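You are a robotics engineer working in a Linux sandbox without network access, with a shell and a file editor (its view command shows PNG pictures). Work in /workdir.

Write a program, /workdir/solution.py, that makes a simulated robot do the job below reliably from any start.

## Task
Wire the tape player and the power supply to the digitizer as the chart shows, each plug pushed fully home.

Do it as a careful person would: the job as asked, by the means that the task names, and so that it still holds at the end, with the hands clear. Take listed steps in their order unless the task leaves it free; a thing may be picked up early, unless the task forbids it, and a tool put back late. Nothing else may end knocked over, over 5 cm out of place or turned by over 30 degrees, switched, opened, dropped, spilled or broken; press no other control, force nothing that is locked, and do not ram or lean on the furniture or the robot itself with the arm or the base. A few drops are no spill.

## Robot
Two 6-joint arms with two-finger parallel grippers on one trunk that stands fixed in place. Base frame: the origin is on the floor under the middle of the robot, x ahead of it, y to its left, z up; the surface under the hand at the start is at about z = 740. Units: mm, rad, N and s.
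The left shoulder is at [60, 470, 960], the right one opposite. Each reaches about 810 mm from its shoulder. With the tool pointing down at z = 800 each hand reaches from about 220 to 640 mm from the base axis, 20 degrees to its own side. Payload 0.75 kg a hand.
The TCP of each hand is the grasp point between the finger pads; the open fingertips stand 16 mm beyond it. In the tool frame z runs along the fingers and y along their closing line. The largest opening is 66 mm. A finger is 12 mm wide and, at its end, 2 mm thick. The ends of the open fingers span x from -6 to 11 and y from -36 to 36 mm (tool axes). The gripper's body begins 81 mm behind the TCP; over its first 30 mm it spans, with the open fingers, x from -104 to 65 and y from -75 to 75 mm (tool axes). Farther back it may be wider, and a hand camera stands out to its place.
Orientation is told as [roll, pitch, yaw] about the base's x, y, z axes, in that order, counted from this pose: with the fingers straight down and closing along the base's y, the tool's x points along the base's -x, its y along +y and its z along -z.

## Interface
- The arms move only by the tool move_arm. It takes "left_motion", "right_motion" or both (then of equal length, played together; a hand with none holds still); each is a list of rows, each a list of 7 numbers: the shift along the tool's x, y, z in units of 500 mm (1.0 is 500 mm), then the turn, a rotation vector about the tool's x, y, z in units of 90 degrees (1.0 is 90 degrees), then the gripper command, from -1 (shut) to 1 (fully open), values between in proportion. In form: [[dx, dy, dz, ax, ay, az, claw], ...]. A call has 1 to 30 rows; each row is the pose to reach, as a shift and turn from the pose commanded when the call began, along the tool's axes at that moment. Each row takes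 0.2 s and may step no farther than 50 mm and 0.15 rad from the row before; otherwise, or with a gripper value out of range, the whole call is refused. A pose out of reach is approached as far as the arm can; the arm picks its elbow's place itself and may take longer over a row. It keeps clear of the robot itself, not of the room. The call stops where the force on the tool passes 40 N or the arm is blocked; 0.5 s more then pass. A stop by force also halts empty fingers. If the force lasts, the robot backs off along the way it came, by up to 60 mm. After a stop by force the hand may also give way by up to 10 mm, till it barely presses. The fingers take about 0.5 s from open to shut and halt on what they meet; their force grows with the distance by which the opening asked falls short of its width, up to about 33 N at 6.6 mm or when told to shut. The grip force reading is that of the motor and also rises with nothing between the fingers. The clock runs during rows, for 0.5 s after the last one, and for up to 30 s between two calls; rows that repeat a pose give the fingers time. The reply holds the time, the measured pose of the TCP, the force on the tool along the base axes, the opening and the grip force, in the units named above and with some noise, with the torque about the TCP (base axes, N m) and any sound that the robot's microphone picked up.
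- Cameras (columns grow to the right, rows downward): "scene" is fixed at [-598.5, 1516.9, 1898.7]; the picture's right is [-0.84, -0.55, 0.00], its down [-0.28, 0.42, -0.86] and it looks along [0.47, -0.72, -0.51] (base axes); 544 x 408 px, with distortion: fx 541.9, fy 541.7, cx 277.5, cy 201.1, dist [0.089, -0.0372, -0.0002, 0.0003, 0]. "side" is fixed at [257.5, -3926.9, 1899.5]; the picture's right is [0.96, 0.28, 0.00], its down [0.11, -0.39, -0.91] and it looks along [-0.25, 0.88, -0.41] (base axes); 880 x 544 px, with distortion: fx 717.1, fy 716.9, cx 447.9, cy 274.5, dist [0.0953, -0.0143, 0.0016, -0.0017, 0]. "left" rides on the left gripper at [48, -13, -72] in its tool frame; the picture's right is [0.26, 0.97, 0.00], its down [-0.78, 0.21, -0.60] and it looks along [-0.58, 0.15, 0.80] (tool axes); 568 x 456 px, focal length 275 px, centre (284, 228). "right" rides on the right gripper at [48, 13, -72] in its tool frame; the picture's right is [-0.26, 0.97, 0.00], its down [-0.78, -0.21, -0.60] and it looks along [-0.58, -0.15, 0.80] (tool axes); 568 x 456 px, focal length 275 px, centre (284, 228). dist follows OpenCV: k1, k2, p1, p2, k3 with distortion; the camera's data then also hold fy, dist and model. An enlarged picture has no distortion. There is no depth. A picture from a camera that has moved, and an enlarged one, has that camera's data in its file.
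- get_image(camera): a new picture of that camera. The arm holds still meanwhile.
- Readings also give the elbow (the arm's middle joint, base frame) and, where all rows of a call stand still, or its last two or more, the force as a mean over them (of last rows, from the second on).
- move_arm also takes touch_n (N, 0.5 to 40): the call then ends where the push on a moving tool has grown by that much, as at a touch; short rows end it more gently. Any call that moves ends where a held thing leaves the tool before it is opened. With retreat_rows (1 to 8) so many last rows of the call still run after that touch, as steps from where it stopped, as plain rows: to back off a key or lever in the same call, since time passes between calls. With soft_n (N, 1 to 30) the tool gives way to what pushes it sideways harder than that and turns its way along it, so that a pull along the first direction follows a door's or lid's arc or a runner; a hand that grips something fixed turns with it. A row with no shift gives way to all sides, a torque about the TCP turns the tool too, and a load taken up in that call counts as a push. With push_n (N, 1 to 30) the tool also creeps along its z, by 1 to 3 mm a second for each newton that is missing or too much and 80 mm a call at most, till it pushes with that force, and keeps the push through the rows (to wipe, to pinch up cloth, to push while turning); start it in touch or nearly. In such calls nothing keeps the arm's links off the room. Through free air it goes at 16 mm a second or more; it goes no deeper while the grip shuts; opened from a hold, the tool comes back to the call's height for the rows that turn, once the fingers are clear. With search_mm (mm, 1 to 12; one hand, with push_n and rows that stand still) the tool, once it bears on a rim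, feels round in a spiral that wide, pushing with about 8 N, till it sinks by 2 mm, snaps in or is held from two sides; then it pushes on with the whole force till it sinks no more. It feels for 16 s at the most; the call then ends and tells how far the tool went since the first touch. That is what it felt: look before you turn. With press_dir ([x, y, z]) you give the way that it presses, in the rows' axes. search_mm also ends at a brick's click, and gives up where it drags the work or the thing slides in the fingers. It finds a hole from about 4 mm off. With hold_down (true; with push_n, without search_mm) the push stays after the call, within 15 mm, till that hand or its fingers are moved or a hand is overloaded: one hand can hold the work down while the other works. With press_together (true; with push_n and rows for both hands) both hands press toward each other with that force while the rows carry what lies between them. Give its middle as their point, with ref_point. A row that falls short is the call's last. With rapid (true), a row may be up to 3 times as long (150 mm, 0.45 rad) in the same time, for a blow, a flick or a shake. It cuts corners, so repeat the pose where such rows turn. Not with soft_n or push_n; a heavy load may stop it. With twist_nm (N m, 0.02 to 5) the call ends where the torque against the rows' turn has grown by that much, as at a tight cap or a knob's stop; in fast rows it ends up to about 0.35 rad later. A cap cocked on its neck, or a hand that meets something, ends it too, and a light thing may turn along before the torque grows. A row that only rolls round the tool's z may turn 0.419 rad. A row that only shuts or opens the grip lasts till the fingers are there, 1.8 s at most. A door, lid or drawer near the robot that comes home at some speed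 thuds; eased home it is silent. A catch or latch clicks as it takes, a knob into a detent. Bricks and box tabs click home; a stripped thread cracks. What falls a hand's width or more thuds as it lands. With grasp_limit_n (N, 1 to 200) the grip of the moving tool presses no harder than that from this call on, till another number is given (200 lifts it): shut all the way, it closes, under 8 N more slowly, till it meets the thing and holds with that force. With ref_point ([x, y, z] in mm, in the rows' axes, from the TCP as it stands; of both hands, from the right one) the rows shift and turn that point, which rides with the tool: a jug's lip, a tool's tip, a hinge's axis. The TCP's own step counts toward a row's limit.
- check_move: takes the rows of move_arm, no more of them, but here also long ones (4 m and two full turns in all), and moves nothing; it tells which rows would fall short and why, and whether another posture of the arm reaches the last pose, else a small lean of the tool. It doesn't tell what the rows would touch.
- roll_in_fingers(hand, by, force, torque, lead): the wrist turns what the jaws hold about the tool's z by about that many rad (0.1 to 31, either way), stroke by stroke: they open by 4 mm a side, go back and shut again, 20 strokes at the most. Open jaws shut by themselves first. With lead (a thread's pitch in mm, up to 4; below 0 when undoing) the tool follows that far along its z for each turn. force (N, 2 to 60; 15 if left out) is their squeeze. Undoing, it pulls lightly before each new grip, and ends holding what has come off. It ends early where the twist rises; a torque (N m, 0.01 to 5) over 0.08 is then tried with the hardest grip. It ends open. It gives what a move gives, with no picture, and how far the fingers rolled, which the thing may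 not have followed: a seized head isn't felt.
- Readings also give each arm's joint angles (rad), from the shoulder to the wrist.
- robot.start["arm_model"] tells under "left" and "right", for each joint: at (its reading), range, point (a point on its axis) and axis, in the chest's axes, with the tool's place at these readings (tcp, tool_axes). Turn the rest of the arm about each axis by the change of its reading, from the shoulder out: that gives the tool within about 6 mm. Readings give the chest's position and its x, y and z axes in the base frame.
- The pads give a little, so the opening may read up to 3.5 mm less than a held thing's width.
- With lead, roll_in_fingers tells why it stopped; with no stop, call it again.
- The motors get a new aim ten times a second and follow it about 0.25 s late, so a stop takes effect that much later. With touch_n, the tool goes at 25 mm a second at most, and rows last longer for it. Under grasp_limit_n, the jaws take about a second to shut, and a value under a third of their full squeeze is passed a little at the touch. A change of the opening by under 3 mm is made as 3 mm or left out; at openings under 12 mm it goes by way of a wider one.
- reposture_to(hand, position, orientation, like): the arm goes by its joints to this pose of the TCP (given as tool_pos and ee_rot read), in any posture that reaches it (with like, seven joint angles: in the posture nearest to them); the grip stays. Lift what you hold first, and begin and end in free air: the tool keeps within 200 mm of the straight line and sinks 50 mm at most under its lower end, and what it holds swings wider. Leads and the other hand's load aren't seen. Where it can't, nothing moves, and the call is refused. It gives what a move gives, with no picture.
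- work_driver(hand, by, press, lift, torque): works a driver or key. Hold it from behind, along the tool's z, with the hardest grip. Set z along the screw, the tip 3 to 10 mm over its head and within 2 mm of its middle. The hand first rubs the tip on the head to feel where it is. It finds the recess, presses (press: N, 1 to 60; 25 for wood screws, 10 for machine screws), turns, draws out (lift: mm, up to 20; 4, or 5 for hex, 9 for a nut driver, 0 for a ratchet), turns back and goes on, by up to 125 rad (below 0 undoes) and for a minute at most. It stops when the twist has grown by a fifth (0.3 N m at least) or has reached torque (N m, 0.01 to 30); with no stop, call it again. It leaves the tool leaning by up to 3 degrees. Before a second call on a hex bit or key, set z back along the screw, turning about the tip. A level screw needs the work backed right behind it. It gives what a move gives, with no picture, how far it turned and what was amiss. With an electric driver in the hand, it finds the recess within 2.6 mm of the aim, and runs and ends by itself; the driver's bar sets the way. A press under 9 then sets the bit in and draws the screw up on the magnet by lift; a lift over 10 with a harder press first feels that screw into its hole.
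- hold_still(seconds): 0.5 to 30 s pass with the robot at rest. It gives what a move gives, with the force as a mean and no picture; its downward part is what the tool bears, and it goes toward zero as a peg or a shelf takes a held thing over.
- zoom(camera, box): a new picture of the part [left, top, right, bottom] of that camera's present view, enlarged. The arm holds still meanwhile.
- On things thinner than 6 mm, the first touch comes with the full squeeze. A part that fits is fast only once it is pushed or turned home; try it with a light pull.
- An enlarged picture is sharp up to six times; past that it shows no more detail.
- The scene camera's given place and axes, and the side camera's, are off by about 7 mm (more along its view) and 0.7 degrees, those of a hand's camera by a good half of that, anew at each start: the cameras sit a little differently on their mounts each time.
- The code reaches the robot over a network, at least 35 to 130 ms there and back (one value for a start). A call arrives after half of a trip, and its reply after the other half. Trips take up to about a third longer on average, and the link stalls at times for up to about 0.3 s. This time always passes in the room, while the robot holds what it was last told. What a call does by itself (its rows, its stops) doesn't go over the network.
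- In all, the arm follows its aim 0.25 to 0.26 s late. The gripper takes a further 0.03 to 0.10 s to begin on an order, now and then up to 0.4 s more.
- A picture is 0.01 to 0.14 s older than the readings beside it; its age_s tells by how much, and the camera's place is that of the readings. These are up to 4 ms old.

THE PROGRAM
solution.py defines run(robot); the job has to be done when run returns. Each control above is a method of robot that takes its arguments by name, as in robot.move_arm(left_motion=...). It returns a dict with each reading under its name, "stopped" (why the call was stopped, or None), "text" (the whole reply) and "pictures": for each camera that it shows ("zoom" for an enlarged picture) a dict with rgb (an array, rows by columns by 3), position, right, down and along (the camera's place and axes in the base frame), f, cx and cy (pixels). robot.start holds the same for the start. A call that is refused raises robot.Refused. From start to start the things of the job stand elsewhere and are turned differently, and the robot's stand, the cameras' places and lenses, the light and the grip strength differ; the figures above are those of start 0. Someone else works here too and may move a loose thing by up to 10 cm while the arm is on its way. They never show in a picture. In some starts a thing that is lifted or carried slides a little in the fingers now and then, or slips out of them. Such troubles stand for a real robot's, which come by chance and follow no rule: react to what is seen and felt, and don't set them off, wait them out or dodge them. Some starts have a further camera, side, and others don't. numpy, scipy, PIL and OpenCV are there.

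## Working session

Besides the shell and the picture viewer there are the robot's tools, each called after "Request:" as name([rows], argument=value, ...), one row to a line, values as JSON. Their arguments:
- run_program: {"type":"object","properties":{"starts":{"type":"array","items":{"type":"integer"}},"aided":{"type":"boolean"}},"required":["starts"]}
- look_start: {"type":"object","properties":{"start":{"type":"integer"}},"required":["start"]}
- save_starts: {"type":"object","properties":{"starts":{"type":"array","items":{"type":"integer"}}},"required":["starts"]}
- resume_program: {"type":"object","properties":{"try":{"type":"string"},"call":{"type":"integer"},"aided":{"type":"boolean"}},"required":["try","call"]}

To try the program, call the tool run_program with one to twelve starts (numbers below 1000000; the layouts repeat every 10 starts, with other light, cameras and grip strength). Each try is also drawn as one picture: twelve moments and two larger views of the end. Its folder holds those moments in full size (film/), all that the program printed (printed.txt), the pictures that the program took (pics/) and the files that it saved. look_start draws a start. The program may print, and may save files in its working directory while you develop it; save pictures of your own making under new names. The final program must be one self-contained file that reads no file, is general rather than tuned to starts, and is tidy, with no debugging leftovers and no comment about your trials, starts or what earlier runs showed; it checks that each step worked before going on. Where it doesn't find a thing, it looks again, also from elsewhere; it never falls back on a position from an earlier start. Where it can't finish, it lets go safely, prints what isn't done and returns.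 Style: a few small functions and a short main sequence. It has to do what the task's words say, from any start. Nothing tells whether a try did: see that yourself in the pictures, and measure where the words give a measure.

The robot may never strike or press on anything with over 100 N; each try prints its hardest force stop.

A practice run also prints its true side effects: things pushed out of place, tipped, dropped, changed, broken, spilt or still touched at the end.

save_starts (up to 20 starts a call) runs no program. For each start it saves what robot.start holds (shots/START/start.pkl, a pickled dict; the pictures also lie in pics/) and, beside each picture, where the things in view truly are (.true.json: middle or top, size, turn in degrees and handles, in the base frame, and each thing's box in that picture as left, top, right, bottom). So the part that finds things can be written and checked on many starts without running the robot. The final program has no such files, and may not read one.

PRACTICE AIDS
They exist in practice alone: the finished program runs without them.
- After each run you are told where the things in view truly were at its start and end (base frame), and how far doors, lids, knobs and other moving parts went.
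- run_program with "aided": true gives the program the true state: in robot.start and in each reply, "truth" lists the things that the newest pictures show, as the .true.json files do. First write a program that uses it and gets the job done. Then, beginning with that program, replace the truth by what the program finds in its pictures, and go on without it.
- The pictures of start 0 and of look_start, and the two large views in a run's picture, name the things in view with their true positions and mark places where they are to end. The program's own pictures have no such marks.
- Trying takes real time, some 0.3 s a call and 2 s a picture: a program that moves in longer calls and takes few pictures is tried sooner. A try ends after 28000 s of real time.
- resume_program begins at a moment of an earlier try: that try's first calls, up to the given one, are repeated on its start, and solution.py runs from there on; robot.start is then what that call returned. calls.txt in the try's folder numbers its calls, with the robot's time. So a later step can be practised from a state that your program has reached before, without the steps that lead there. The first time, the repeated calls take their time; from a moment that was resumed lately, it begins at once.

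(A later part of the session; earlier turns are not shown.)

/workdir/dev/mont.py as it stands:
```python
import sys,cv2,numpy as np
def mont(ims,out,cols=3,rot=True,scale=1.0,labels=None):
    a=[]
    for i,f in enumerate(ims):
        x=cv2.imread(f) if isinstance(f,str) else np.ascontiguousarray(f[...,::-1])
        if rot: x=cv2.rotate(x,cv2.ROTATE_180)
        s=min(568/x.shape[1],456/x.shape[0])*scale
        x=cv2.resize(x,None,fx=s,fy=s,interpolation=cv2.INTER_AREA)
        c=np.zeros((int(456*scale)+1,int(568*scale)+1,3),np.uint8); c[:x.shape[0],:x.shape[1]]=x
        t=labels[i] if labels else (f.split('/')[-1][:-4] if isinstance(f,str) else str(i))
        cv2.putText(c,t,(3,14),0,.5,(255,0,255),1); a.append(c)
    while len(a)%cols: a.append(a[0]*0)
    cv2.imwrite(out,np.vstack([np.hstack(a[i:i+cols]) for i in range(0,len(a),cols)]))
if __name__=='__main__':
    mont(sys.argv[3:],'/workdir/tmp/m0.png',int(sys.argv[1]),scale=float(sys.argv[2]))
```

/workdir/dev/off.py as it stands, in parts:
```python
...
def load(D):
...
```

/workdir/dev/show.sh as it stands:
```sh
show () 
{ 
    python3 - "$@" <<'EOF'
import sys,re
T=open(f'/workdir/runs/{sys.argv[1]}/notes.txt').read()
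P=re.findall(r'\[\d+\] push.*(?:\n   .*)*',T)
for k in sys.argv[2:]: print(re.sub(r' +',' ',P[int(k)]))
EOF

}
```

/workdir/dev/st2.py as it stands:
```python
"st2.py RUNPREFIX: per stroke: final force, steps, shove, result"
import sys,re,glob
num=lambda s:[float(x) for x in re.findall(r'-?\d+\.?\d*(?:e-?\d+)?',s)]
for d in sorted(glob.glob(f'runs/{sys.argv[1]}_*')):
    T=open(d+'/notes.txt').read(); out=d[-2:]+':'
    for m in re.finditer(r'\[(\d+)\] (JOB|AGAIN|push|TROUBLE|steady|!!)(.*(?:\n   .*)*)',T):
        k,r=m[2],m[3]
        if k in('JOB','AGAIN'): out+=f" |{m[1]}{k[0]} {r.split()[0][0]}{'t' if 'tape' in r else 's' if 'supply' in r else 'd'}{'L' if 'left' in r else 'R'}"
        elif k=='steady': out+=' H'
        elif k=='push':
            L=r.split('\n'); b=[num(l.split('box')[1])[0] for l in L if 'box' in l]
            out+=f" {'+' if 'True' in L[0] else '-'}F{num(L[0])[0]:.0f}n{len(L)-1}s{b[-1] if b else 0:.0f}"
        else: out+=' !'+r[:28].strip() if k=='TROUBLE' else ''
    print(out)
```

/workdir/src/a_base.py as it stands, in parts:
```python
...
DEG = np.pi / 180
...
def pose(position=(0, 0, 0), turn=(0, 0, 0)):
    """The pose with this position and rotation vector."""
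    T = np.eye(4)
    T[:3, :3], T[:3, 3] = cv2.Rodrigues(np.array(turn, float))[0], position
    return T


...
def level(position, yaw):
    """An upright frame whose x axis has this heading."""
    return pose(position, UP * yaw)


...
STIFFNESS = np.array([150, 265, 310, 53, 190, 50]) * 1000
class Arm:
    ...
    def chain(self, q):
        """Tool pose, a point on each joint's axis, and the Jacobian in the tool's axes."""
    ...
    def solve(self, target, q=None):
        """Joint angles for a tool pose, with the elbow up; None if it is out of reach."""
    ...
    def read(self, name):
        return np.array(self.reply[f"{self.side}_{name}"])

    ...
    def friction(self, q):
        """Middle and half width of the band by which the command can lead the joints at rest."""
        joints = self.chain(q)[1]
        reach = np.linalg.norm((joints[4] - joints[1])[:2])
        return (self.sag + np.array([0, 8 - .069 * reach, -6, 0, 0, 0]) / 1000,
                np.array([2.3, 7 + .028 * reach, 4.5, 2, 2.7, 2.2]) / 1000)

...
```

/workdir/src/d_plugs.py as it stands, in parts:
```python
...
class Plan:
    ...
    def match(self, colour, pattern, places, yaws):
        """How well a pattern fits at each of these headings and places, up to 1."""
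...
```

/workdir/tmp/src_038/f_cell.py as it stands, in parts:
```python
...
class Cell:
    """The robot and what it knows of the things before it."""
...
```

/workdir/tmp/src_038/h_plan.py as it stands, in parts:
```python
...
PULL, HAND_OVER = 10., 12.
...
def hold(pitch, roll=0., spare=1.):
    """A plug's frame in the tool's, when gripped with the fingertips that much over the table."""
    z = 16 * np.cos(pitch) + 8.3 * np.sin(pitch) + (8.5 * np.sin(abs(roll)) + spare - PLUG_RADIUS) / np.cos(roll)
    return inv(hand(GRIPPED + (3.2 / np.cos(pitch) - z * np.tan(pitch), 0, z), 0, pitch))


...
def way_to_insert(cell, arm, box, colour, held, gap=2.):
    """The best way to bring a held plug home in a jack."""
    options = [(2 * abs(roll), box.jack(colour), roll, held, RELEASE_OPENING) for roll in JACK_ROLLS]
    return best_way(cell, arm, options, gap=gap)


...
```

```bash
cd /workdir; python3 dev/st2.py 042
```

```text
40: |93J ydL H +F16n15s1 |165J bdR H +F12n10s1 |224J wdR -F15n22s6 |283A wdL H +F14n15s1 |386J rdR H +F14n14s0 |450J ytL +F14n15s0 |496J bsR !the black plug does not lie |513J bsR +F11n11s2 |556J wtL +F14n10s0 |600J rtL +F15n23s2
41: |71J ydR +F11n17s2 |129J bdR H +F11n11s3 |184J wdR -F14n25s6 |250A wdL H -F12n14s1 +F14n15s1 |336J rdR H +F11n12s1 |391J bsR !the black plug does not lie |395J bsR +F13n11s0 |439J ytL +F13n16s-0 |493J rtL +F12n14s-0 |543J wtL +F14n20s1
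42: |117J ydR -F15n21s6 |200J wdL H +F16n13s0 |275J rdR -F13n27s6 |347A rdR H +F15n15s0 |401J bdR H +F13n11s1 |496J ytL -F14n12s0 -F16n16s0 -F20n13s0 |621A ytL -F16n6s0 -F16n15s1 +F16n20s0 |720J wtL -F18n15s1 -F16n11s0 -F16n14s0 |830A wtL -F8n6s0 !the white plug did not go i |891J wtL -F12n13s0 -F12n12s0 !stopped in row 1 (left hand |1027A wtL -F13n8s0 -F6n6s0 -F12n9s0 |1108A wtL -F16n6s0 -F14n11s-0 -F14n10s0 |1183A wtL -F12n5s0 -F14n11s0 -F16n11s0 |1287A wtL -F16n18s0 -F18n13s0
43: |85J bdL H +F9n15s4 |143J ydL !the yellow plug does not li |148J ydL H -F12n12s1 -F12n11s-0 -F10n12s-0 |273A ydL H +F18n15s1 |324J wdL H +F14n15s0 |378J rdL H -F16n15s1 !the red plug did not go int |476J rdR H +F13n17s-0 |542J bsR !the black plug does not lie |546J bsR +F14n12s0 |609J ytL -F12n11s-0 -F16n25s0 -F15n18s0 |748A ytL -F14n8s1 -F14n12s1 -F23n19s1 |847A ytL -F14n10s0 -F15n12s-0 -F7n13s0 |937A ytL -F15n7s0 -F25n19s1 !the yellow plug did not go |1021J ytL +F14n14s-0 |1070J wtL -F15n13s-0 !the left arm can't reach |1146J wtL -F12n17s0 -F15n26s1 -F20n16s1 |1293A wtL +F14n8s1 |1320J rdL |1349J rtL
44: |86J ydL H +F16n20s0 |161J wdR -F15n18s6 |227A wdL H -F15n8s1 -F18n13s-0 -F16n12s0 |322A wdL H +F13n10s0 |359J rdR H +F14n16s0 |463J bdR H +F14n14s1 |532J bsR +F13n11s1 |580J ytL !the yellow plug does not li |587J ytL -F16n16s0 +F17n19s-0 |692J wtL -F15n13s-0 -F15n11s0 +F16n19s-0 |804J rtL -F12n10s0 -F16n13s0 -F16n12s0 |911A rtL -F16n6s0 -F18n17s0 -F18n13s0 |1023A rtL -F9n5s0 -F14n12s0 -F13n12s0 |1111A rtL -F14n6s0 -F18n14s0 -F13n14s0 |1198A rtL +F14n8s0
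45: |119J ydL H -F17n19s1 !the yellow plug did not go |231J ydR -F7n6s7 |270A ydL H -F16n13s1 -F11n12s-0 !the yellow plug did not go |382J ydR -F11n15s6 |433A ydL H -F10n4s0 -F15n18s0 -F15n15s-0 |544A ydL H -F15n11s0 -F7n10s0 -F15n16s0 |653A ydL H -F19n9s0 -F19n18s0 -F20n19s0 |766A ydL H -F16n7s0 -F9n14s0 !the left arm can't reach |880J bdR -F9n14s6 |941A bdL H -F14n13s0 -F12n18s0 |1033J ydR -F10n11s6 |1087A ydL H +F9n10s0 |1132J wdR !the white plug does not lie |1137J rdR
46: |81J ydR +F14n22s1 |156J bdR !the black plug does not lie |160J wdR -F14n15s0 |215A wdR H +F15n28s0 |273J rdR H -F20n25s2 +F17n20s0 |386J bdR H +F14n14s1 |444J bsR +F10n11s3 |490J ytL !the yellow plug does not li |497J ytL !the fingers shut to 2.3 mm |512J ytL +F14n16s0 |558J wtL +F13n15s1 |604J rtL +F11n12s1
47: |94J bdR H +F11n11s0 |153J ydL H +F10n16s0 |217J wdR +F13n22s2 |280J rdR H +F13n14s1 |343J bsR +F14n12s1 |388J ytL !the fingers did not get dow |412J wtL +F14n21s0 |472J ytL +F16n24s0 |535J rtL +F14n13s0
49: |73J ydL H +F14n16s-0 |147J bdR H +F13n12s0 |215J wdR -F19n31s6 |292A wdL H +F9n5s-0 |332J rdR H +F13n16s0 |397J bsR !the black plug does not lie |432J ytL +F12n11s0 |485J wtL +F13n17s1 |547J rtL +F14n13s-1 !the fingers missed the blac !the fingers missed the blac !no arm can look there !the fingers missed the blac
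52: |117J ydR +F16n26s5 |202J wdL H -F14n11s0 -F10n9s0 -F8n9s1 |330A wdL H -F10n4s0 -F12n11s0 -F18n14s-0 |428A wdL H -F17n8s0 -F18n15s-0 -F13n13s0 |534A wdL H -F19n9s1 -F12n9s-1 -F8n10s0 |631A wdL H +F13n7s0 |684J rdR -F16n25s6 |753A rdL H +F13n15s-0 |810J bdR H +F12n11s4 |904J ytL -F14n12s0 -F10n9s0 -F14n13s0 |1007A ytL -F13n6s0 -F20n16s0 -F14n8s0 |1097A ytL -F11n5s0 -F15n15s0 -F10n10s0 |1182A ytL -F12n6s-0 -F10n14s1 !the yellow plug did not go
55: |114J ydL H -F16n16s0 !the left arm can't reach |230J ydR -F11n12s6 |284A ydL H -F5n4s0 -F19n20s0 -F16n14s0 |386A ydL H -F11n9s1 -F10n9s0 -F10n8s0 |482A ydL H -F9n8s0 -F19n16s0 -F13n12s0 |589A ydL H -F24n15s1 -F9n13s0 -F8n10s0 |704A ydL H -F17n11s1 -F16n11s-0 -F12n10s0 |812A ydL H -F8n5s1 !the yellow plug did not go |890J ydR -F12n19s7 |961A ydL H -F6n5s0 !the left arm can't reach |1107J ydR
98: |81J ydR +F14n17s2 |138J bdR !the black plug does not lie |142J wdR +F14n13s0 |200J bdR +F13n17s2 |254J rdR +F13n14s0 |352J bsR +F12n8s0 |402J rdL |444J rtR +F16n16s-0 |508J wtR !the white plug does not lie |510J wtR +F14n13s-0 |713J ytR !the yellow plug does not li !the yellow lead can't be dr |721J ytR !the yellow plug does not li |751J ytR -F4n1s0 |851J bdR !stopped in row 9 (right han |889J bdR !the black plug did not go i |937J bdR +F12n9s0 |987J bsR !the power supply is not whe !the red plug in the tape pl !the red plug in the tape pl !the red plug in the tape pl !the red plug in the tape pl !the red plug in the tape pl !the red plug in the tape pl !the red plug in the tape pl !the red plug in the tape pl
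```

```bash
cd /workdir && source dev/show.sh; show 042_start42 5 6 7 11; show 042_start55 2 3
```

```text
[546] push 14.0 2.0 9.49 False 
 F4.0 [ 0. -0.] d4.4 e[-0. -0.4] R24 
 F6.0 [ 0. -0.1] d4.3 e[-0. -0.4] R22 
 F8.0 [ 0. -0.2] d5.1 e[-0.1 -0.5] R14 SEEN [5.2 0.1 0.1] ang [-0.1 -0.7] box [-0.1 -0.1 0. ] 
 F8.0 [ 0. -0.3] d6.3 e[ 0.1 -0.1] R21 SEEN [6.1 0.1 0.2] ang [-0.1 -0.5] box [-0. -0.3 0. ] 
 F8.0 [ 0. -0.3] d7.2 e[-0.2 -0.5] R23 SEEN [ 7.3 -0. 0.1] ang [-0.2 -0.5] box [-0.2 -0. 0.2] 
 F8.0 [ 0. -0.3] d7.9 e[ 0. -0.2] R20 
 F8.0 [ 0. -0.3] d8.4 e[-0.2 0.1] R28 SEEN [ 8.3 -0. -0.1] ang [ 0.2 -0.5] box [-0. 0.2 0. ] 
 F8.0 [ 0. -0.3] d8.4 e[ 0. -0.3] R23 
 F10.0 [ 0. -0.3] d9.0 e[ 0.4 -0.5] R30 SEEN [ 8.9 -0.1 0. ] ang [ 0.2 -0.6] box [0.1 0. 0. ] 
 F10.0 [ 0. -0.3] d9.0 e[ 0.1 -0.3] R31 
 F12.0 [ 0. -0.4] d9.4 e[ 0. -0.4] R19 
 F14.0 [ 0. -0.5] d9.7 e[ 0.2 -0.4] R36 SEEN [ 9.5 -0.4 0. ] ang [-0.1 -0.9] box [0.2 0. 0.1]
[581] push 16.0 2.0 9.38 False 
 F4.0 [0. 0.] d4.4 e[0. 0.3] R1 
 F4.0 [0. 0.] d4.6 e[-0. 0.4] R12 
 F6.0 [0. 0.1] d4.5 e[-0.1 0.2] R21 
 F8.0 [0. 0.1] d4.7 e[-0.1 0.3] R18 
 F10.0 [0. 0.2] d5.1 e[0. 0.1] R5 SEEN [ 4.6 -0. 0.3] ang [-0.1 0.5] box [ 0.5 0.1 -0. ] 
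 F10.0 [0. 0.2] d5.5 e[-0.2 0.4] R20 SEEN [ 5.9 -0.1 0.3] ang [-0.1 0.8] box [0. 0.2 0. ] 
 F10.0 [0. 0.3] d6.3 e[-0.1 0.4] R13 
 F10.0 [0. 0.4] d7.0 e[0.1 0.4] R18 SEEN [ 7.2 -0.3 0.3] ang [-0.4 0.9] box [-0.1 0.2 0.2] 
 F10.0 [0. 0.6] d7.2 e[-0.1 0.5] R23 
 F12.0 [0. 0.7] d7.8 e[-0.3 0.7] R27 
 F12.0 [0. 1.2] d8.0 e[-0.2 0.5] R24 SEEN [8. 0.2 0.1] ang [0.2 0.7] box [-0.1 -0. 0. ] 
 F12.0 [0. 1.3] d8.2 e[0.1 0.4] R19 
 F14.0 [0. 1.3] d8.6 e[-0.1 0.5] R29 
 F16.0 [0. 1.5] d9.0 e[-0.1 0.4] R26 SEEN [ 8.5 -0.1 0. ] ang [0.1 0.3] box [ 0.3 0.3 -0.1] 
 F16.0 [0. 1.5] d8.9 e[-0.1 -0.1] R32 
 F16.0 [0. 1.5] d9.3 e[-0.1 -0.1] R34 SEEN [9.4 0. 0.2] ang [-0.3 0.5] box [0.3 0.2 0.1]
[614] push 20.0 2.0 8.88 False 
 F4.0 [0. 0.] d4.1 e[-0. -0.2] R15 
 F6.0 [0. 0.] d3.8 e[-0. -0.5] R20 
 F8.0 [ 0. -0.2] d3.9 e[ 0.1 -0.5] R21 
 F10.0 [ 0. -0.4] d4.0 e[ 0. -0.5] R16 
 F12.0 [ 0. -0.6] d4.0 e[ 0. -0.6] R24 
 F14.0 [ 0. -0.9] d4.5 e[-0.1 -0.6] R14 
 F14.0 [ 0. -1.2] d4.7 e[-0.1 -0.5] R23 SEEN [4.8 0.2 0.2] ang [-0.2 -1. ] box [-0.1 0. 0.1] 
 F14.0 [ 0. -1.4] d5.0 e[-0.1 -0.5] R22 
 F16.0 [ 0. -1.6] d6.2 e[-0.1 -0.4] R22 SEEN [6.1 0.2 0.4] ang [-0.2 -0.7] box [-0. 0.1 0.1] 
 F16.0 [ 0. -1.7] d7.4 e[-0.1 -0.3] R8 SEEN [7.3 0.1 0.1] ang [-0.1 -0.5] box [0.1 0.2 0.2] 
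 F16.0 [ 0. -1.7] d7.6 e[-0. -0.2] R26 
 F18.0 [ 0. -1.7] d7.9 e[ 0.2 -0.2] R22 
 F20.0 [ 0. -1.7] d9.0 e[0. 0.1] R32 SEEN [ 8.9 -0. -0.1] ang [-0.1 -0.5] box [0.2 0.2 0.1]
[764] push 18.0 2.0 9.61 False 
 F4.0 [0. 0.] d3.8 e[-0.2 -0.2] R15 
 F6.0 [0. 0.] d4.1 e[-0.2 -0.4] R23 
 F8.0 [ 0. -0.1] d4.4 e[-0.4 -0.7] R24 SEEN [4. 0. 0.1] ang [-0. -0.9] box [ 0.3 0.1 -0. ] 
 F8.0 [ 0. -0.3] d4.0 e[-0.1 -0.4] R18 
 F10.0 [ 0. -0.4] d4.2 e[-0.1 -0.6] R24 
 F12.0 [ 0. -0.7] d4.8 e[ 0.1 -0.5] R13 SEEN [ 4.9 -0.1 0.2] ang [-0.1 -1. ] box [ 0.2 -0. -0.1] 
 F12.0 [ 0. -1.] d4.9 e[-0. -0.5] R12 
 F14.0 [ 0. -1.1] d5.3 e[-0. -0.6] R22 
 F16.0 [ 0. -1.5] d6.2 e[-0.3 -0.4] R22 SEEN [ 6.3 0.1 -0.1] ang [-0.1 -0.8] box [ 0. -0. -0.] 
 F16.0 [ 0. -1.6] d8.0 e[ 0.2 -0.4] R26 SEEN [ 7.5 -0.4 0.2] ang [ 0.5 -0.7] box [ 0.5 0.3 -0.7] 
 F16.0 [ 0. -1.7] d8.1 e[ 0.1 -0.5] R28 
 F16.0 [ 0. -1.9] d8.4 e[ 0. -0.4] R29 SEEN [ 8.2 -0.2 0.1] ang [ 0. -0.6] box [ 0.6 0.1 -0.7] 
 F16.0 [ 0. -1.9] d8.5 e[ 0.1 -0.4] R28 
 F18.0 [ 0. -2.1] d9.1 e[ 0. -0.4] R32 SEEN [ 9. -0.2 0.1] ang [ 0.2 -0.9] box [ 0.7 0.1 -0.8] 
 F18.0 [ 0. -2.3] d9.6 e[ 0. -0.4] R34
[305] push 5.33 2.0 10.68 False 
 F4.0 [0. 0.5] d10.0 e[-0.3 1.2] R28 
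 F4.7 [-0. 1.5] d10.4 e[-0.3 1.2] R30 SEEN [10. 0.9 -0.4] ang [-0.1 1.2] box [ 0.3 0.2 -0.1] 
 F4.7 [-0. 1.5] d10.2 e[-0.3 0.2] R30 
 F5.3 [-0. 1.5] d10.7 e[-0.2 0.9] R32
[344] push 19.33 2.0 10.32 False 
 F4.0 [0. 0.] d4.4 e[0.2 0. ] R20 SEEN [ 4.7 1. -0.4] ang [ 0.1 -0.2] box [-0.3 -0.1 -0. ] 
 F4.0 [0. 0.] d4.7 e[ 0. -0.1] R21 
 F6.0 [0. 0.] d5.5 e[ 0.2 -0.2] R26 SEEN [ 5.1 0.8 -0.6] ang [ 0.1 -0.3] box [ 0.1 -0.1 -0. ] 
 F6.0 [0. 0.] d5.6 e[ 0.1 -0.3] R26 
 F6.0 [0. 0.] d5.5 e[ 0.1 -0.3] R25 
 F8.0 [ 0. -0.] d6.4 e[-0. -0.2] R23 SEEN [ 6.5 0.9 -0.6] ang [-0. -0.4] box [-0.1 -0.1 -0. ] 
 F8.0 [ 0. -0.] d7.6 e[-0. -0.2] R23 SEEN [ 7.4 1. -0.5] ang [-0. -0.5] box [ 0.1 -0.2 0. ] 
 F8.0 [ 0. -0.] d7.4 e[ 0.1 -0.2] R23 
 F10.0 [ 0. -0.] d8.1 e[ 0.2 -0.3] R15 
 F10.0 [ 0. -0.] d8.3 e[ 0.2 -0.4] R27 SEEN [ 8.4 0.8 -0.5] ang [ 0. -0.7] box [ 0.1 -0.2 0.1] 
 F10.0 [ 0. -0.1] d8.6 e[-0. -0.4] R27 
 F12.0 [ 0. -0.2] d8.7 e[-0. -0.4] R27 
 F14.0 [ 0. -0.3] d9.0 e[-0.1 -0.6] R9 
 F16.0 [ 0. -0.6] d9.5 e[-0. -0.5] R32 SEEN [ 9.3 1.1 -0.7] ang [-0. -1.1] box [ 0.4 -0.5 0.1] 
 F16.0 [ 0. -0.9] d9.4 e[-0. -0.6] R30 
 F16.7 [ 0. -1.2] d9.5 e[ 0. -0.6] R29 
 F17.3 [ 0. -1.5] d9.6 e[-0. -0.7] R29 
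 F18.0 [ 0. -1.9] d9.7 e[-0.1 -0.7] R27 
 F18.7 [ 0. -2.2] d9.9 e[ 0. -0.6] R30 
 F19.3 [ 0. -2.5] d10.6 e[-0.2 -0.7] R34 SEEN [10.3 1.2 -0.7] ang [ 0.1 -1.3] box [ 0.5 -0.2 0.2]
```

```bash
cd /workdir && for s in 20 21 22 23 24 25 26 27 29; do echo "== $s $(grep -c '!!' runs/034_start$s/notes.txt) stops, $(tail -1 runs/034_start$s/calls.txt | cut -c1-30)"; python3 - <<EOF
import re
out=''
num=lambda s:[float(x) for x in re.findall(r'-?\d+\.?\d*(?:e-?\d+)?',s)]
for l in open('runs/034_start$s/notes.txt'):
    m=re.match(r'\[(\d+)\] (\S+)(.*)',l)
    if not m: continue
    k,r=m[2],m[3]
    if k in('JOB','AGAIN'): out+=f" |{m[1]}{k[0]} {r.split()[0][0]}{'t' if 'tape' in r else 's' if 'supply' in r else 'd'}{'L' if 'left' in r else 'R'}"
    elif k=='steady': out+=' H'
    elif k=='push': out+=f" F{num(r)[0]:.0f}"
    elif k=='heard': out+=r.strip()[:4]
    elif k=='PULL': out+=' PULL'
    elif k=='TROUBLE': out+=' !'+r[:28].strip()
print(out)
EOF
done
```

```text
== 20 0 stops, 567 1010.1 s reposture_to
 |88J ydL Hsnap F20 |134J bdR H F20 |187J wdR Hsnap F20 PULL |274J rdR Hsnap F20 |321J bsRsnap F17 !the yellow lead can't be dr |361J wtL F20snap F23 PULL |418J ytL !the yellow plug does not li PULL |450J rtL !the red plug does not lie a |457J rtL F20snap F23 |491J ydR |517J ytLsnap F20
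== 21 0 stops, 717 1217.2 s reposture_to
 |95J bdR Hsnap F20 |136J ydR !the yellow plug does not li |138J wdR H F20 F20 F20 F20 F20 |237A wdL Hsnap F20 |264J rdR H F20 |311A rdR F17 |328A rdR F17 |343A rdR F17 |361A rdR H F20 |383A rdR Hsnap F20 PULL |449J ydR |481A ydL Hsnap F20 |514J bsRsnap F17 |545J ytLsnap F20 |582J wtL F20snap F23 PULL |648J rtL F20snap F23
== 22 2 stops, 644 1158.1 s reposture_to
 |112J ydR |141A ydL H F20 F23snap F26 |184J wdL H F20snap !stopped in row 7 (left hand |250J rdR Hsnap F20 |309J bdR Hsnap F20 |356J ytL F20 F23snap F26 |397J wtL F20snap F23 |445J rtL F20snap !stopped in row 7 (left hand PULL |586J bsRsnap F17
== 23 0 stops, 1641 2712.2 s reposture_to
 |91J bdL H F17 F20 F23 F26 |193J wdL H F20 F23snap F26 |242J rdR Hsnap F20 PULL |345J ydL H F17 F20 F23 F26 F27 |477A ydL H F20 F23 F26snap F27 |511J bsR |555A bsL H F17 !the black plug did not go i |687J bsR |803J ytLsnap F20 |841J wtL !the white plug does not lie |849J wtL !the left arm can't reach |948J wtL !the white plug did not go i |1070J wtL F20snap F23 |1111J rtL !the left arm can't reach |1199J rtL F20snap F23 !the black lead can't be dra !the black lead can't be dra !the black lead can't be dra PULL |1523J bsR |1560A bsL H F17 F20 |1613A ytL F20
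== 24 1 stops, 702 1183.7 s reposture_to
 |89J ydL H F20 F23 F26 F27 F27 |139A ydL H F20snap F23 |175J wdR |216A wdL H F17 F20 F23 F26 F27 |310A wdL H F17 F20 F23snap F26 |380J bdR !the fingers did not get dow |402J rdR Hsnap F20 |452J bdR Hsnap F20 |495J ytL !the yellow plug does not li |502J bsR F17snap F20 |553J ytL !the yellow plug does not li |560J ytL F20snap F23 |594J wtL F20 F23snap F26 |640J rtL !the red plug does not lie a |642J rtL F20snap !stopped in row 7 (left hand
== 25 3 stops, 898 1582.6 s reposture_to
 |116J ydL H F20 F23snap F26 |177J wdR |216A wdL H F20snap F23 |256J rdR |292A rdL H F20 F20 F23 F26 F27 |473J rdR |503A rdL H F20 F23 F26snap |553J bdR |590A bdL H F20 !stopped in row 6 (left hand |619A bdL H F20 !stopped in row 7 (left hand |650A bdL H F20snap F23 |686J ytL F20snap F23 |729J wtL F20snap F23 |764J bdL !stopped in row 9 (left hand |792J bsRsnap F17 |825J rtL F20snap F23 |866A wtL F20
== 26 0 stops, 546 895.6 s reposture_to
 |78J ydR |111A ydL Hsnap F20 |145J wdR |180A wdR H F20snap F23 |211J bdR H F20 F20snap F23 |299J rdR H F20snap F23 |347J bsRsnap F17 |378J ytL F20 F23 F26 F27 F27 |441A ytL F20snap F23 |456J wtLsnap F20 |486J rtL F20snap F23
== 27 0 stops, 439 710.9 s reposture_to
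 |97J bdR H F20 |144J ydL Hsnap F20 |187J wdR H F20 F20snap F20 |248J rdR H F20snap F23 |294J bsR F17 |324J ytL F20snap F23 |355J wtL F20snap F23 |386J rtL F20snap F23
== 29 0 stops, 438 740.6 s reposture_to
 |73J bdR H F20snap F23 |120J ydL Hsnap F20 |187J wdR Hsnap F20 |239J rdR Hsnap F20 |295J bsRsnap F17 |326J ytLsnap F20 |357J wtL F20snap F23 |390J rtLsnap F20
```

```bash
cd /workdir && diff tmp/src_034/i_act.py tmp/src_037/i_act.py | head -120; grep -n "stopped" -A1 runs/042_start42/notes.txt | head; python3 - <<'EOF'
import pickle
log=pickle.load(open('/workdir/runs/042_start42/log.pkl','rb'))
for i,e in enumerate(log):
    if e[2].get('stopped'): 
        for j in range(i-3,i+3): print(j,log[j][0],log[j][2].get('left_tool_pos'),log[j][2].get('left_force'),len(log[j][1].get('left_motion',[])))
        print(e[2]['text'][:600])
EOF
```

```text
33c33,34
<     fit = plug.fit_in(view, view.tool() @ held, play, view.finger_free([np.sign(view.arm.mount[1, 3])], .2))
---
>     clear = view.finger_free([np.sign(view.arm.mount[1, 3])], .2)
>     fit = plug.fit_in(view, view.tool() @ held, play, clear, pivots=(-4, 4, -8, 8, -13))
117,118c118,119
< RIM, ENTERED, HOME_GAP, MOST_SHOVE = 1.3, 3., 2., 40.
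< LEANING_PUSH, FIRM_PUSH, MOST_PUSH, LEAN, HOLDING_FORCE = 17., 20., 27., 2.5, 21.
---
> RIM, ENTERED, HOME_GAP, MOST_SHOVE = 1.3, 3., 2., 3.
> PUSHES, LEANS, HOLDING_FORCE = np.arange(5., 26, 2), (.8, .3, 1.2), 21.
124,125c125,126
<     def __init__(self, arm, plug, held, box, roll):
<         self.arm, self.plug, self.held, self.box, self.roll = arm, plug, held, box, roll
---
>     def __init__(self, cell, arm, plug, held, box, roll):
>         self.cell, self.arm, self.plug, self.held, self.box, self.roll = cell, arm, plug, held, box, roll
147c148
<         pushed = [level(carry(view.tool() @ held, np.array([gap, 0, 0])), heading(self.jack[:3, 0])) for gap in (3.5, 0)]
---
>         pushed = [level(carry(view.tool() @ held, np.array([gap, 0, 0])), heading(self.jack[:3, 0])) for gap in (8, 4, 0)]
154d154
<         self.box.shoved += self.inside * (inv(self.jack) @ fit.pose())[0, 3]
161,162c161
<         """Shift the plug along the jack's axes, pushing it in and leaning on it with these forces, a row each."""
<         axes, pin = self.jack[:3, :3], carry(self.held, np.array([3, 0, 0]))
---
>         """Shift the plug along the jack's axes and push it in with these forces, a row each."""
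164,165c163,172
<         self.arm.send([self.arm.lead(axes @ shift * part, axes @ (push, 0, -lean), pin)
<                        for part, (push, lean) in zip(parts, forces)])
---
>         self.arm.send([self.lead(np.multiply(shift, part), (force, 0, 0)) for part, force in zip(parts, forces)])
> 
>     def lead(self, shift, force):
>         axes = self.jack[:3, :3]
>         return self.arm.lead(axes @ shift, axes @ force, carry(self.held, np.array([3, 0, 0])))
> 
>     def has_room(self):
>         """Whether the hand can still bring the plug home, which may have pivoted in the fingers."""
>         q = self.arm.solve(self.tool_for(self.plug.pin), self.arm.joints())
>         return q is not None and self.cell.room(self.arm, q, RELEASE_OPENING) > -1
174a182,183
>                 if not self.has_room():
>                     break
185c194
<             self.push((forward, *np.subtract(aim, offset) * (not self.inside)), [(0, 0)] * 2 + [(push, 0)] * 3)
---
>             self.push((forward, *np.subtract(aim, offset) * (not self.inside)), [0, 0, push, push, push])
201c210
<         """Draw a plug that is not home out of the jack, lifting a little. True if it came."""
---
>         """Draw a plug that is not home out of the jack. True if it came."""
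203c212
<             self.push((-self.tip()[0] / 2 - 3, 0, 0), [(0, -1)] + [(-pull, -2)] * 3 + [(0, 0)] * 2)
---
>             self.push((-self.tip()[0] / 2 - 3, 0, 0), [0, -pull, -pull, -pull, 0, 0])
208,221c217,225
<     def go_home(self, lean):
<         """Push in strokes till the plug is heard to snap or seen to be home.
< 
<         Leaning on the plug keeps a light box from sliding, but too much of it jams the pin.
<         """
<         push, heard = LEANING_PUSH if lean else FIRM_PUSH, len(self.arm.heard)
<         for _ in range(5):
<             shoved, rising = self.box.shoved, [(2, 0), (4, lean / 2), (7, lean), (4 + push / 2, lean)]
<             self.push((2, 0, -.8 * bool(lean)), rising + [(push, lean)] * 2 + [(6, lean / 2), (4, 0), (4, 0)])
<             note("push", push, lean, self.tip()[0], self.tip()[1:])
<             seen = self.look()
<             if "snap" in self.arm.heard[heard:] or seen and self.tip()[0] > self.plug.pin - 1:
<                 return True
<             if not seen or self.box.shoved > MOST_SHOVE or lean and not (self.draw_out() and self.enter()):
---
>     def stroke(self, lean):
>         """Push harder step by step, with the hand kept that far under the jack's axis. True if the plug went home."""
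>         heard, summed, trace = len(self.arm.heard), np.zeros(2), []
>         for push in PUSHES:
>             error = (0, -lean) - self.tip()[1:]
>             summed += error
>             self.arm.send([self.lead((.5, 0, 0), (push, *(summed + 1.5 * error)))])
>             trace.append("%.1f,%.1f,%.1f" % tuple(self.tip()))
>             if "snap" in self.arm.heard[heard:] or self.tip()[0] > self.plug.pin + MOST_SHOVE:
223,227c227,233
<             if self.box.shoved > shoved + 3:
<                 lean = min(lean + 1.5, 3.5)
<             else:
<                 push, lean = min(push + 3, MOST_PUSH), .6 * lean
<         return False
---
>         note("push", push, lean, self.tip()[0], self.tip()[1:], summed, *trace)
>         self.push((1, 0, 0), [push / 2, 3])
>         return self.look() and self.tip()[0] > self.plug.pin - 1 or "snap" in self.arm.heard[heard:]
> 
>     def go_home(self, leans):
>         """Push till the plug is heard to snap or seen to be home; after a vain stroke it is set in anew."""
>         return self.stroke(leans[0]) or any(self.draw_out() and self.enter() and self.stroke(lean) for lean in leans[1:])
232,233c238
<     """Press a box onto the table with a hand's shut fingertips; gives whether they bear on it."""
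<     top = carry(helper.tool_at(down), FINGERTIP)[2] - HOVER
---
>     """Press a box onto the table with a hand's shut fingertips."""
241c246
<         yield abs(carry(helper.tool(), FINGERTIP)[2] - top) < 7
---
>         yield
248,249c253,254
< def push_home(cell, insertion, may_swap):
<     """Push a plug home whose pin is in the jack, with the other hand holding a light box if it can.
---
> def push_home(cell, insertion):
>     """Push a plug home whose pin is in the jack.
251c256
<     If the box could be held only with the hands swapped, and that is allowed, the plug is just lodged.
---
>     A light box is held by the other hand or, where that can't get there, by leaning a little on the plug.
253,265c258,261
<     arm, box, colour = insertion.arm, insertion.box, insertion.plug.colour
<     if not box.light:
<         return insertion.go_home(0)
<     steady = way_to_steady(cell, arm, arm.joints(), box, colour)
594:[1021] !! move_arm stopped in row 1 (left hand): the force on the tool passed its limit at 40 N (the readings are from after the stop); the commanded pose is now the measured one
595:[1024] TROUBLE stopped in row 1 (left hand): the force on the tool passed its limit at 40 N (the readings are from after the stop); the commanded pose is now the measured one
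596-[1025] RESYNC [ -0.6 22.1 21.7 5.5 -10.7 -4.4]
1018 move_arm [598.9, 24.7, 805.0] [-24.2, 19.4, 3.5] 1
1019 zoom None None 0
1020 move_arm [599.1, 24.1, 805.3] [-15.2, 13.8, 1.1] 1
1021 move_arm [599.1, 24.4, 807.1] [-3.7, 2.0, -2.7] 1
1022 move_arm [599.1, 24.7, 806.6] [15.1, -11.9, -7.2] 5
1023 move_arm [600.4, 23.2, 813.6] [18.2, -14.5, -3.0] 5
clock: 1288.9
left_tool_pos: [599.1, 24.4, 807.1]
left_ee_rot: [-0.042, -0.538, -0.7]
left_force: [-3.7, 2.0, -2.7]
left_ft_torque: [-0.15, -0.13, 0.06]
left_grip_width: 11.5
left_finger_force: 27.4
left_joint angles: [0.675, 1.185, 0.0, 0.517, 0.07, 0.906, -0.065]
left_elbow: [294.0, 282.1, 1018.0]
right_tool_pos: [267.3, -479.6, 1078.8]
right_ee_rot: [-0.066, 0.026, 0.059]
right_force: [-0.1, -0.5, 0.5]
right_ft_torque: [-0.03, 0.03, -0.04]
right_grip_width: 65.9
right_finger_force: 0.0
right_joint angles: [0.019, -0.485, 0.0, 1.972, -0.068, 1.677, -0.049]
right_elbow: [-26.9, -472.0, 1252.9
```

```bash
cd /workdir && cat > tmp/t32.py <<'EOF'
exec(open('/workdir/dev/off.py').read())
L=pickle.load(open('/workdir/tmp/layouts.pkl','rb'))
log=pickle.load(open('/workdir/runs/008_start0/log.pkl','rb'))
def drag_(arm,q,way):
    T,_,J=arm.chain(q); r=np.linalg.solve(J,np.r_[way@T[:3,:3],0,0,0])
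    return np.abs(r)@(arm.friction(q)[1]*STIFFNESS)
for s in (0,2,3,4,5,8):
    T=L[s]
    cell=Cell(types.SimpleNamespace(start=log[0][2]))
    for b in cell.boxes:
        t=[t for t in T if t['name']==b.name][0]; b.frame=level((*t['centre'][:2],740),(t['yaw']+90)*DEG)@pose((-b.depth/2,0,0))
    for box in cell.boxes:
      for colour in box.jacks:
        for arm in cell.arms:
          out=''
          for pitch in (16,24,33,42,50,56,62):
            w=way_to_insert(cell,arm,box,colour,hold(pitch*DEG))
            if w: out+=f' {pitch}:c{w.cost:.1f},F{drag_(arm,w.q,box.frame[:3,0]):.0f}'
          if out: print(s,box.name[0],colour[0],arm.side[0],out)
EOF
python3 tmp/t32.py
```

```text
0 t r l  16:c0.7,F16 24:c0.6,F15 33:c0.7,F13 42:c0.7,F11 50:c0.4,F10 56:c0.1,F9 62:c0.0,F9
0 t w l  16:c0.5,F17 24:c0.5,F15 33:c0.5,F13 42:c0.5,F12 50:c0.3,F10 56:c0.1,F10 62:c0.0,F9
0 t y l  16:c0.5,F18 24:c0.2,F16 33:c0.4,F14 42:c0.4,F12 50:c0.2,F11 56:c0.1,F10 62:c0.0,F9
0 d y l  16:c0.8,F25 24:c0.4,F25 33:c0.2,F19 42:c0.1,F16 50:c0.1,F14 56:c0.0,F13 62:c0.0,F12
0 d y r  16:c0.9,F29 24:c0.5,F23 33:c0.2,F22 42:c0.1,F18 50:c0.1,F16 56:c0.0,F14 62:c0.0,F13
0 d w l  16:c1.3,F27 24:c1.0,F29 33:c0.7,F22 42:c0.5,F18 50:c0.4,F15 56:c0.4,F14 62:c0.5,F14
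0 d w r  16:c0.4,F27 24:c0.1,F22 33:c0.2,F18 42:c0.2,F15 50:c0.1,F14 56:c0.1,F13 62:c0.0,F12
0 d r l  16:c2.2,F30 24:c2.1,F24 33:c1.5,F26 42:c1.4,F21 50:c1.5,F19 56:c1.4,F15 62:c2.0,F14
0 d r r  16:c0.3,F22 24:c0.2,F19 33:c0.4,F16 42:c0.4,F14 50:c0.3,F13 56:c0.1,F12 62:c0.0,F11
0 d b l  16:c6.7,F37 24:c5.8,F34 33:c5.6,F28 42:c5.5,F22
0 d b r  16:c0.4,F19 24:c0.5,F17 33:c0.6,F15 42:c0.6,F13 50:c0.5,F12 56:c0.2,F11 62:c0.0,F10
0 p b r  16:c0.6,F15 24:c0.5,F13 33:c0.6,F12 42:c0.6,F10 50:c0.3,F9 56:c0.1,F8 62:c0.0,F8
2 t r l  33:c2.5,F76 42:c1.6,F43 50:c2.0,F37 56:c2.2,F33 62:c2.2,F30
2 t w l  33:c2.1,F70 42:c1.6,F42 50:c2.2,F35 56:c2.3,F31 62:c2.4,F28
2 t w r  16:c5.7,F6 24:c5.7,F3
2 t y l  33:c2.3,F73 42:c1.6,F42 50:c2.1,F36 56:c2.2,F32 62:c2.3,F29
2 t y r  24:c3.4,F3 33:c2.9,F2 42:c2.7,F4
2 d y l  24:c2.6,F61 33:c0.7,F50 42:c1.1,F38 50:c1.3,F33 56:c1.4,F30 62:c1.4,F27
2 d y r  16:c0.3,F1 24:c0.2,F3 33:c0.1,F5 42:c0.1,F7 50:c0.1,F8 56:c0.3,F9 62:c0.5,F9
2 d w l  24:c4.0,F67 33:c1.5,F53 42:c1.0,F41 50:c1.3,F35 56:c1.3,F33 62:c1.3,F29
2 d w r  16:c0.3,F1 24:c0.1,F3 33:c0.1,F4 42:c0.1,F6 50:c0.1,F7 56:c0.0,F7 62:c0.0,F8
2 d r l  33:c2.6,F50 42:c1.9,F45 50:c1.4,F39 56:c1.6,F34 62:c1.4,F30
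2 d r r  16:c0.3,F2 24:c0.1,F3 33:c0.1,F4 42:c0.1,F5 50:c0.1,F6 56:c0.0,F7 62:c0.0,F7
2 d b l  42:c4.7,F64 50:c4.3,F56 56:c3.7,F45 62:c3.5,F39
2 d b r  16:c0.3,F2 24:c0.1,F3 33:c0.1,F4 42:c0.1,F5 50:c0.1,F6 56:c0.0,F6 62:c0.0,F6
2 p b r  16:c0.7,F2 24:c0.4,F3 33:c0.5,F4 42:c1.0,F5 50:c1.6,F5 56:c3.1,F6
3 t r l  42:c1.5,F47 50:c2.3,F41 56:c2.3,F34 62:c2.4,F31
3 t w l  33:c3.8,F92 42:c1.5,F45 50:c2.4,F37 56:c2.4,F33 62:c2.5,F30
3 t y l  33:c4.2,F92 42:c1.5,F46 50:c2.5,F38 56:c2.4,F34 62:c2.4,F31
3 d y l  24:c1.0,F52 33:c0.6,F38 42:c1.2,F33 50:c1.5,F28 56:c1.6,F26 62:c1.5,F23
3 d y r  16:c0.8,F2 24:c0.6,F4 33:c0.6,F6 42:c0.7,F8 50:c0.8,F9 56:c1.1,F9 62:c1.9,F10
3 d w l  24:c1.5,F54 33:c0.6,F43 42:c1.1,F38 50:c1.3,F32 56:c1.4,F28 62:c1.4,F25
3 d w r  16:c0.3,F1 24:c0.2,F3 33:c0.1,F5 42:c0.1,F7 50:c0.1,F9 56:c0.3,F10 62:c0.5,F10
3 d r l  24:c2.3,F57 33:c1.1,F55 42:c1.0,F41 50:c1.2,F35 56:c1.2,F30 62:c1.2,F27
3 d r r  16:c0.3,F1 24:c0.1,F3 33:c0.1,F5 42:c0.1,F6 50:c0.1,F7 56:c0.0,F8 62:c0.0,F9
3 d b l  33:c2.5,F56 42:c1.8,F44 50:c1.3,F39 56:c1.4,F34 62:c1.2,F30
3 d b r  16:c0.3,F2 24:c0.1,F3 33:c0.1,F4 42:c0.1,F6 50:c0.1,F6 56:c0.0,F7 62:c0.0,F7
3 p b l  33:c3.9,F65 42:c2.9,F45 50:c5.1,F32
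3 p b r  16:c0.3,F7 24:c0.1,F8 33:c0.5,F9 42:c0.8,F10 50:c1.4,F11 56:c2.2,F12
4 t r l  42:c1.6,F51 50:c2.2,F42 56:c2.4,F37 62:c2.3,F33
4 t w l  42:c1.6,F47 50:c2.3,F40 56:c2.4,F35 62:c2.5,F31
4 t w r  16:c3.7,F2 24:c3.3,F3 33:c4.2,F6
4 t y l  42:c1.6,F46 50:c2.4,F38 56:c2.5,F33 62:c2.6,F30
4 t y r  24:c2.5,F3 33:c3.1,F5 42:c2.2,F7
4 d y l  24:c2.7,F63 33:c0.8,F52 42:c1.0,F39 50:c1.3,F33 56:c1.4,F30 62:c1.4,F27
4 d y r  16:c0.3,F2 24:c0.1,F3 33:c0.1,F5 42:c0.1,F7 50:c0.1,F8 56:c0.0,F9 62:c0.1,F10
4 d w l  24:c4.4,F70 33:c1.7,F56 42:c1.0,F43 50:c1.2,F37 56:c1.4,F31 62:c1.3,F30
4 d w r  16:c0.3,F2 24:c0.1,F3 33:c0.1,F5 42:c0.1,F6 50:c0.1,F7 56:c0.0,F8 62:c0.0,F8
4 d r l  33:c2.8,F52 42:c2.0,F48 50:c1.5,F42 56:c1.6,F35 62:c1.5,F31
4 d r r  16:c0.3,F2 24:c0.1,F3 33:c0.1,F4 42:c0.1,F6 50:c0.1,F6 56:c0.0,F7 62:c0.0,F7
4 d b l  42:c5.0,F53 50:c4.5,F49 62:c4.2,F42
4 d b r  16:c0.4,F2 24:c0.1,F3 33:c0.1,F5 42:c0.1,F6 50:c0.1,F6 56:c0.0,F7 62:c0.4,F7
4 p b r  16:c0.7,F7 24:c1.2,F7 33:c1.7,F8 42:c2.7,F8
5 t r l  16:c4.3,F78 24:c0.8,F55 33:c0.6,F37 42:c1.1,F32 50:c1.4,F27 56:c1.5,F25 62:c1.4,F23
5 t w l  16:c3.3,F77 24:c0.5,F47 33:c0.8,F36 42:c1.3,F30 50:c1.6,F26 56:c1.6,F24 62:c1.6,F22
5 t y l  16:c2.6,F77 24:c0.3,F44 33:c1.0,F33 42:c1.6,F28 50:c1.8,F25 56:c1.8,F23 62:c1.7,F21
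5 t y r  16:c3.8,F7 24:c3.8,F9
5 d y l  33:c3.0,F82 42:c1.5,F44 50:c2.1,F38 56:c2.2,F33 62:c2.3,F30
5 d y r  16:c0.7,F4 24:c0.5,F6 33:c0.6,F9 42:c0.8,F10 50:c0.9,F12 56:c1.2,F12 62:c2.4,F13
5 d w l  33:c3.8,F86 42:c1.5,F47 50:c2.0,F40 56:c2.2,F35 62:c2.2,F31
5 d w r  16:c0.3,F4 24:c0.1,F6 33:c0.1,F8 42:c0.1,F10 50:c0.2,F12 56:c0.4,F12 62:c0.7,F13
5 d r l  42:c1.8,F55 50:c2.1,F43 56:c2.2,F38 62:c2.2,F33
5 d r r  16:c0.3,F4 24:c0.1,F5 33:c0.1,F7 42:c0.1,F8 50:c0.1,F9 56:c0.0,F10 62:c0.0,F11
5 d b l  42:c3.6,F57 50:c2.8,F52 56:c3.1,F47 62:c2.8,F39
5 d b r  16:c0.3,F4 24:c0.1,F5 33:c0.1,F6 42:c0.1,F7 50:c0.1,F8 56:c0.0,F9 62:c0.0,F9
5 p b r  16:c0.4,F5 24:c0.2,F6 33:c0.1,F7 42:c0.1,F8 50:c0.1,F8 56:c0.0,F8 62:c0.0,F9
8 t r r  16:c5.7,F2 24:c5.6,F4
8 t w r  16:c2.7,F2 24:c2.1,F3 33:c2.3,F5 42:c4.1,F8
8 t y r  16:c1.7,F2 24:c1.3,F3 33:c1.3,F5 42:c1.5,F7 50:c2.4,F8
8 d y r  16:c0.3,F2 24:c0.1,F2 33:c0.1,F3 42:c0.1,F5 50:c0.1,F6 56:c0.0,F7 62:c0.0,F7
8 d w r  16:c0.3,F2 24:c0.1,F2 33:c0.1,F3 42:c0.1,F5 50:c0.1,F6 56:c0.0,F6 62:c0.0,F6
8 d r r  16:c0.3,F2 24:c0.1,F2 33:c0.1,F3 42:c0.1,F5 50:c0.1,F5 56:c0.0,F6 62:c0.0,F6
8 d b r  16:c0.5,F2 24:c0.2,F2 33:c0.1,F4 42:c0.1,F5 50:c0.1,F5 56:c0.0,F6 62:c0.0,F6
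8 p b r  16:c1.0,F5 24:c0.7,F4 33:c0.5,F3 42:c0.8,F3 50:c1.4,F3 56:c2.4,F4
```

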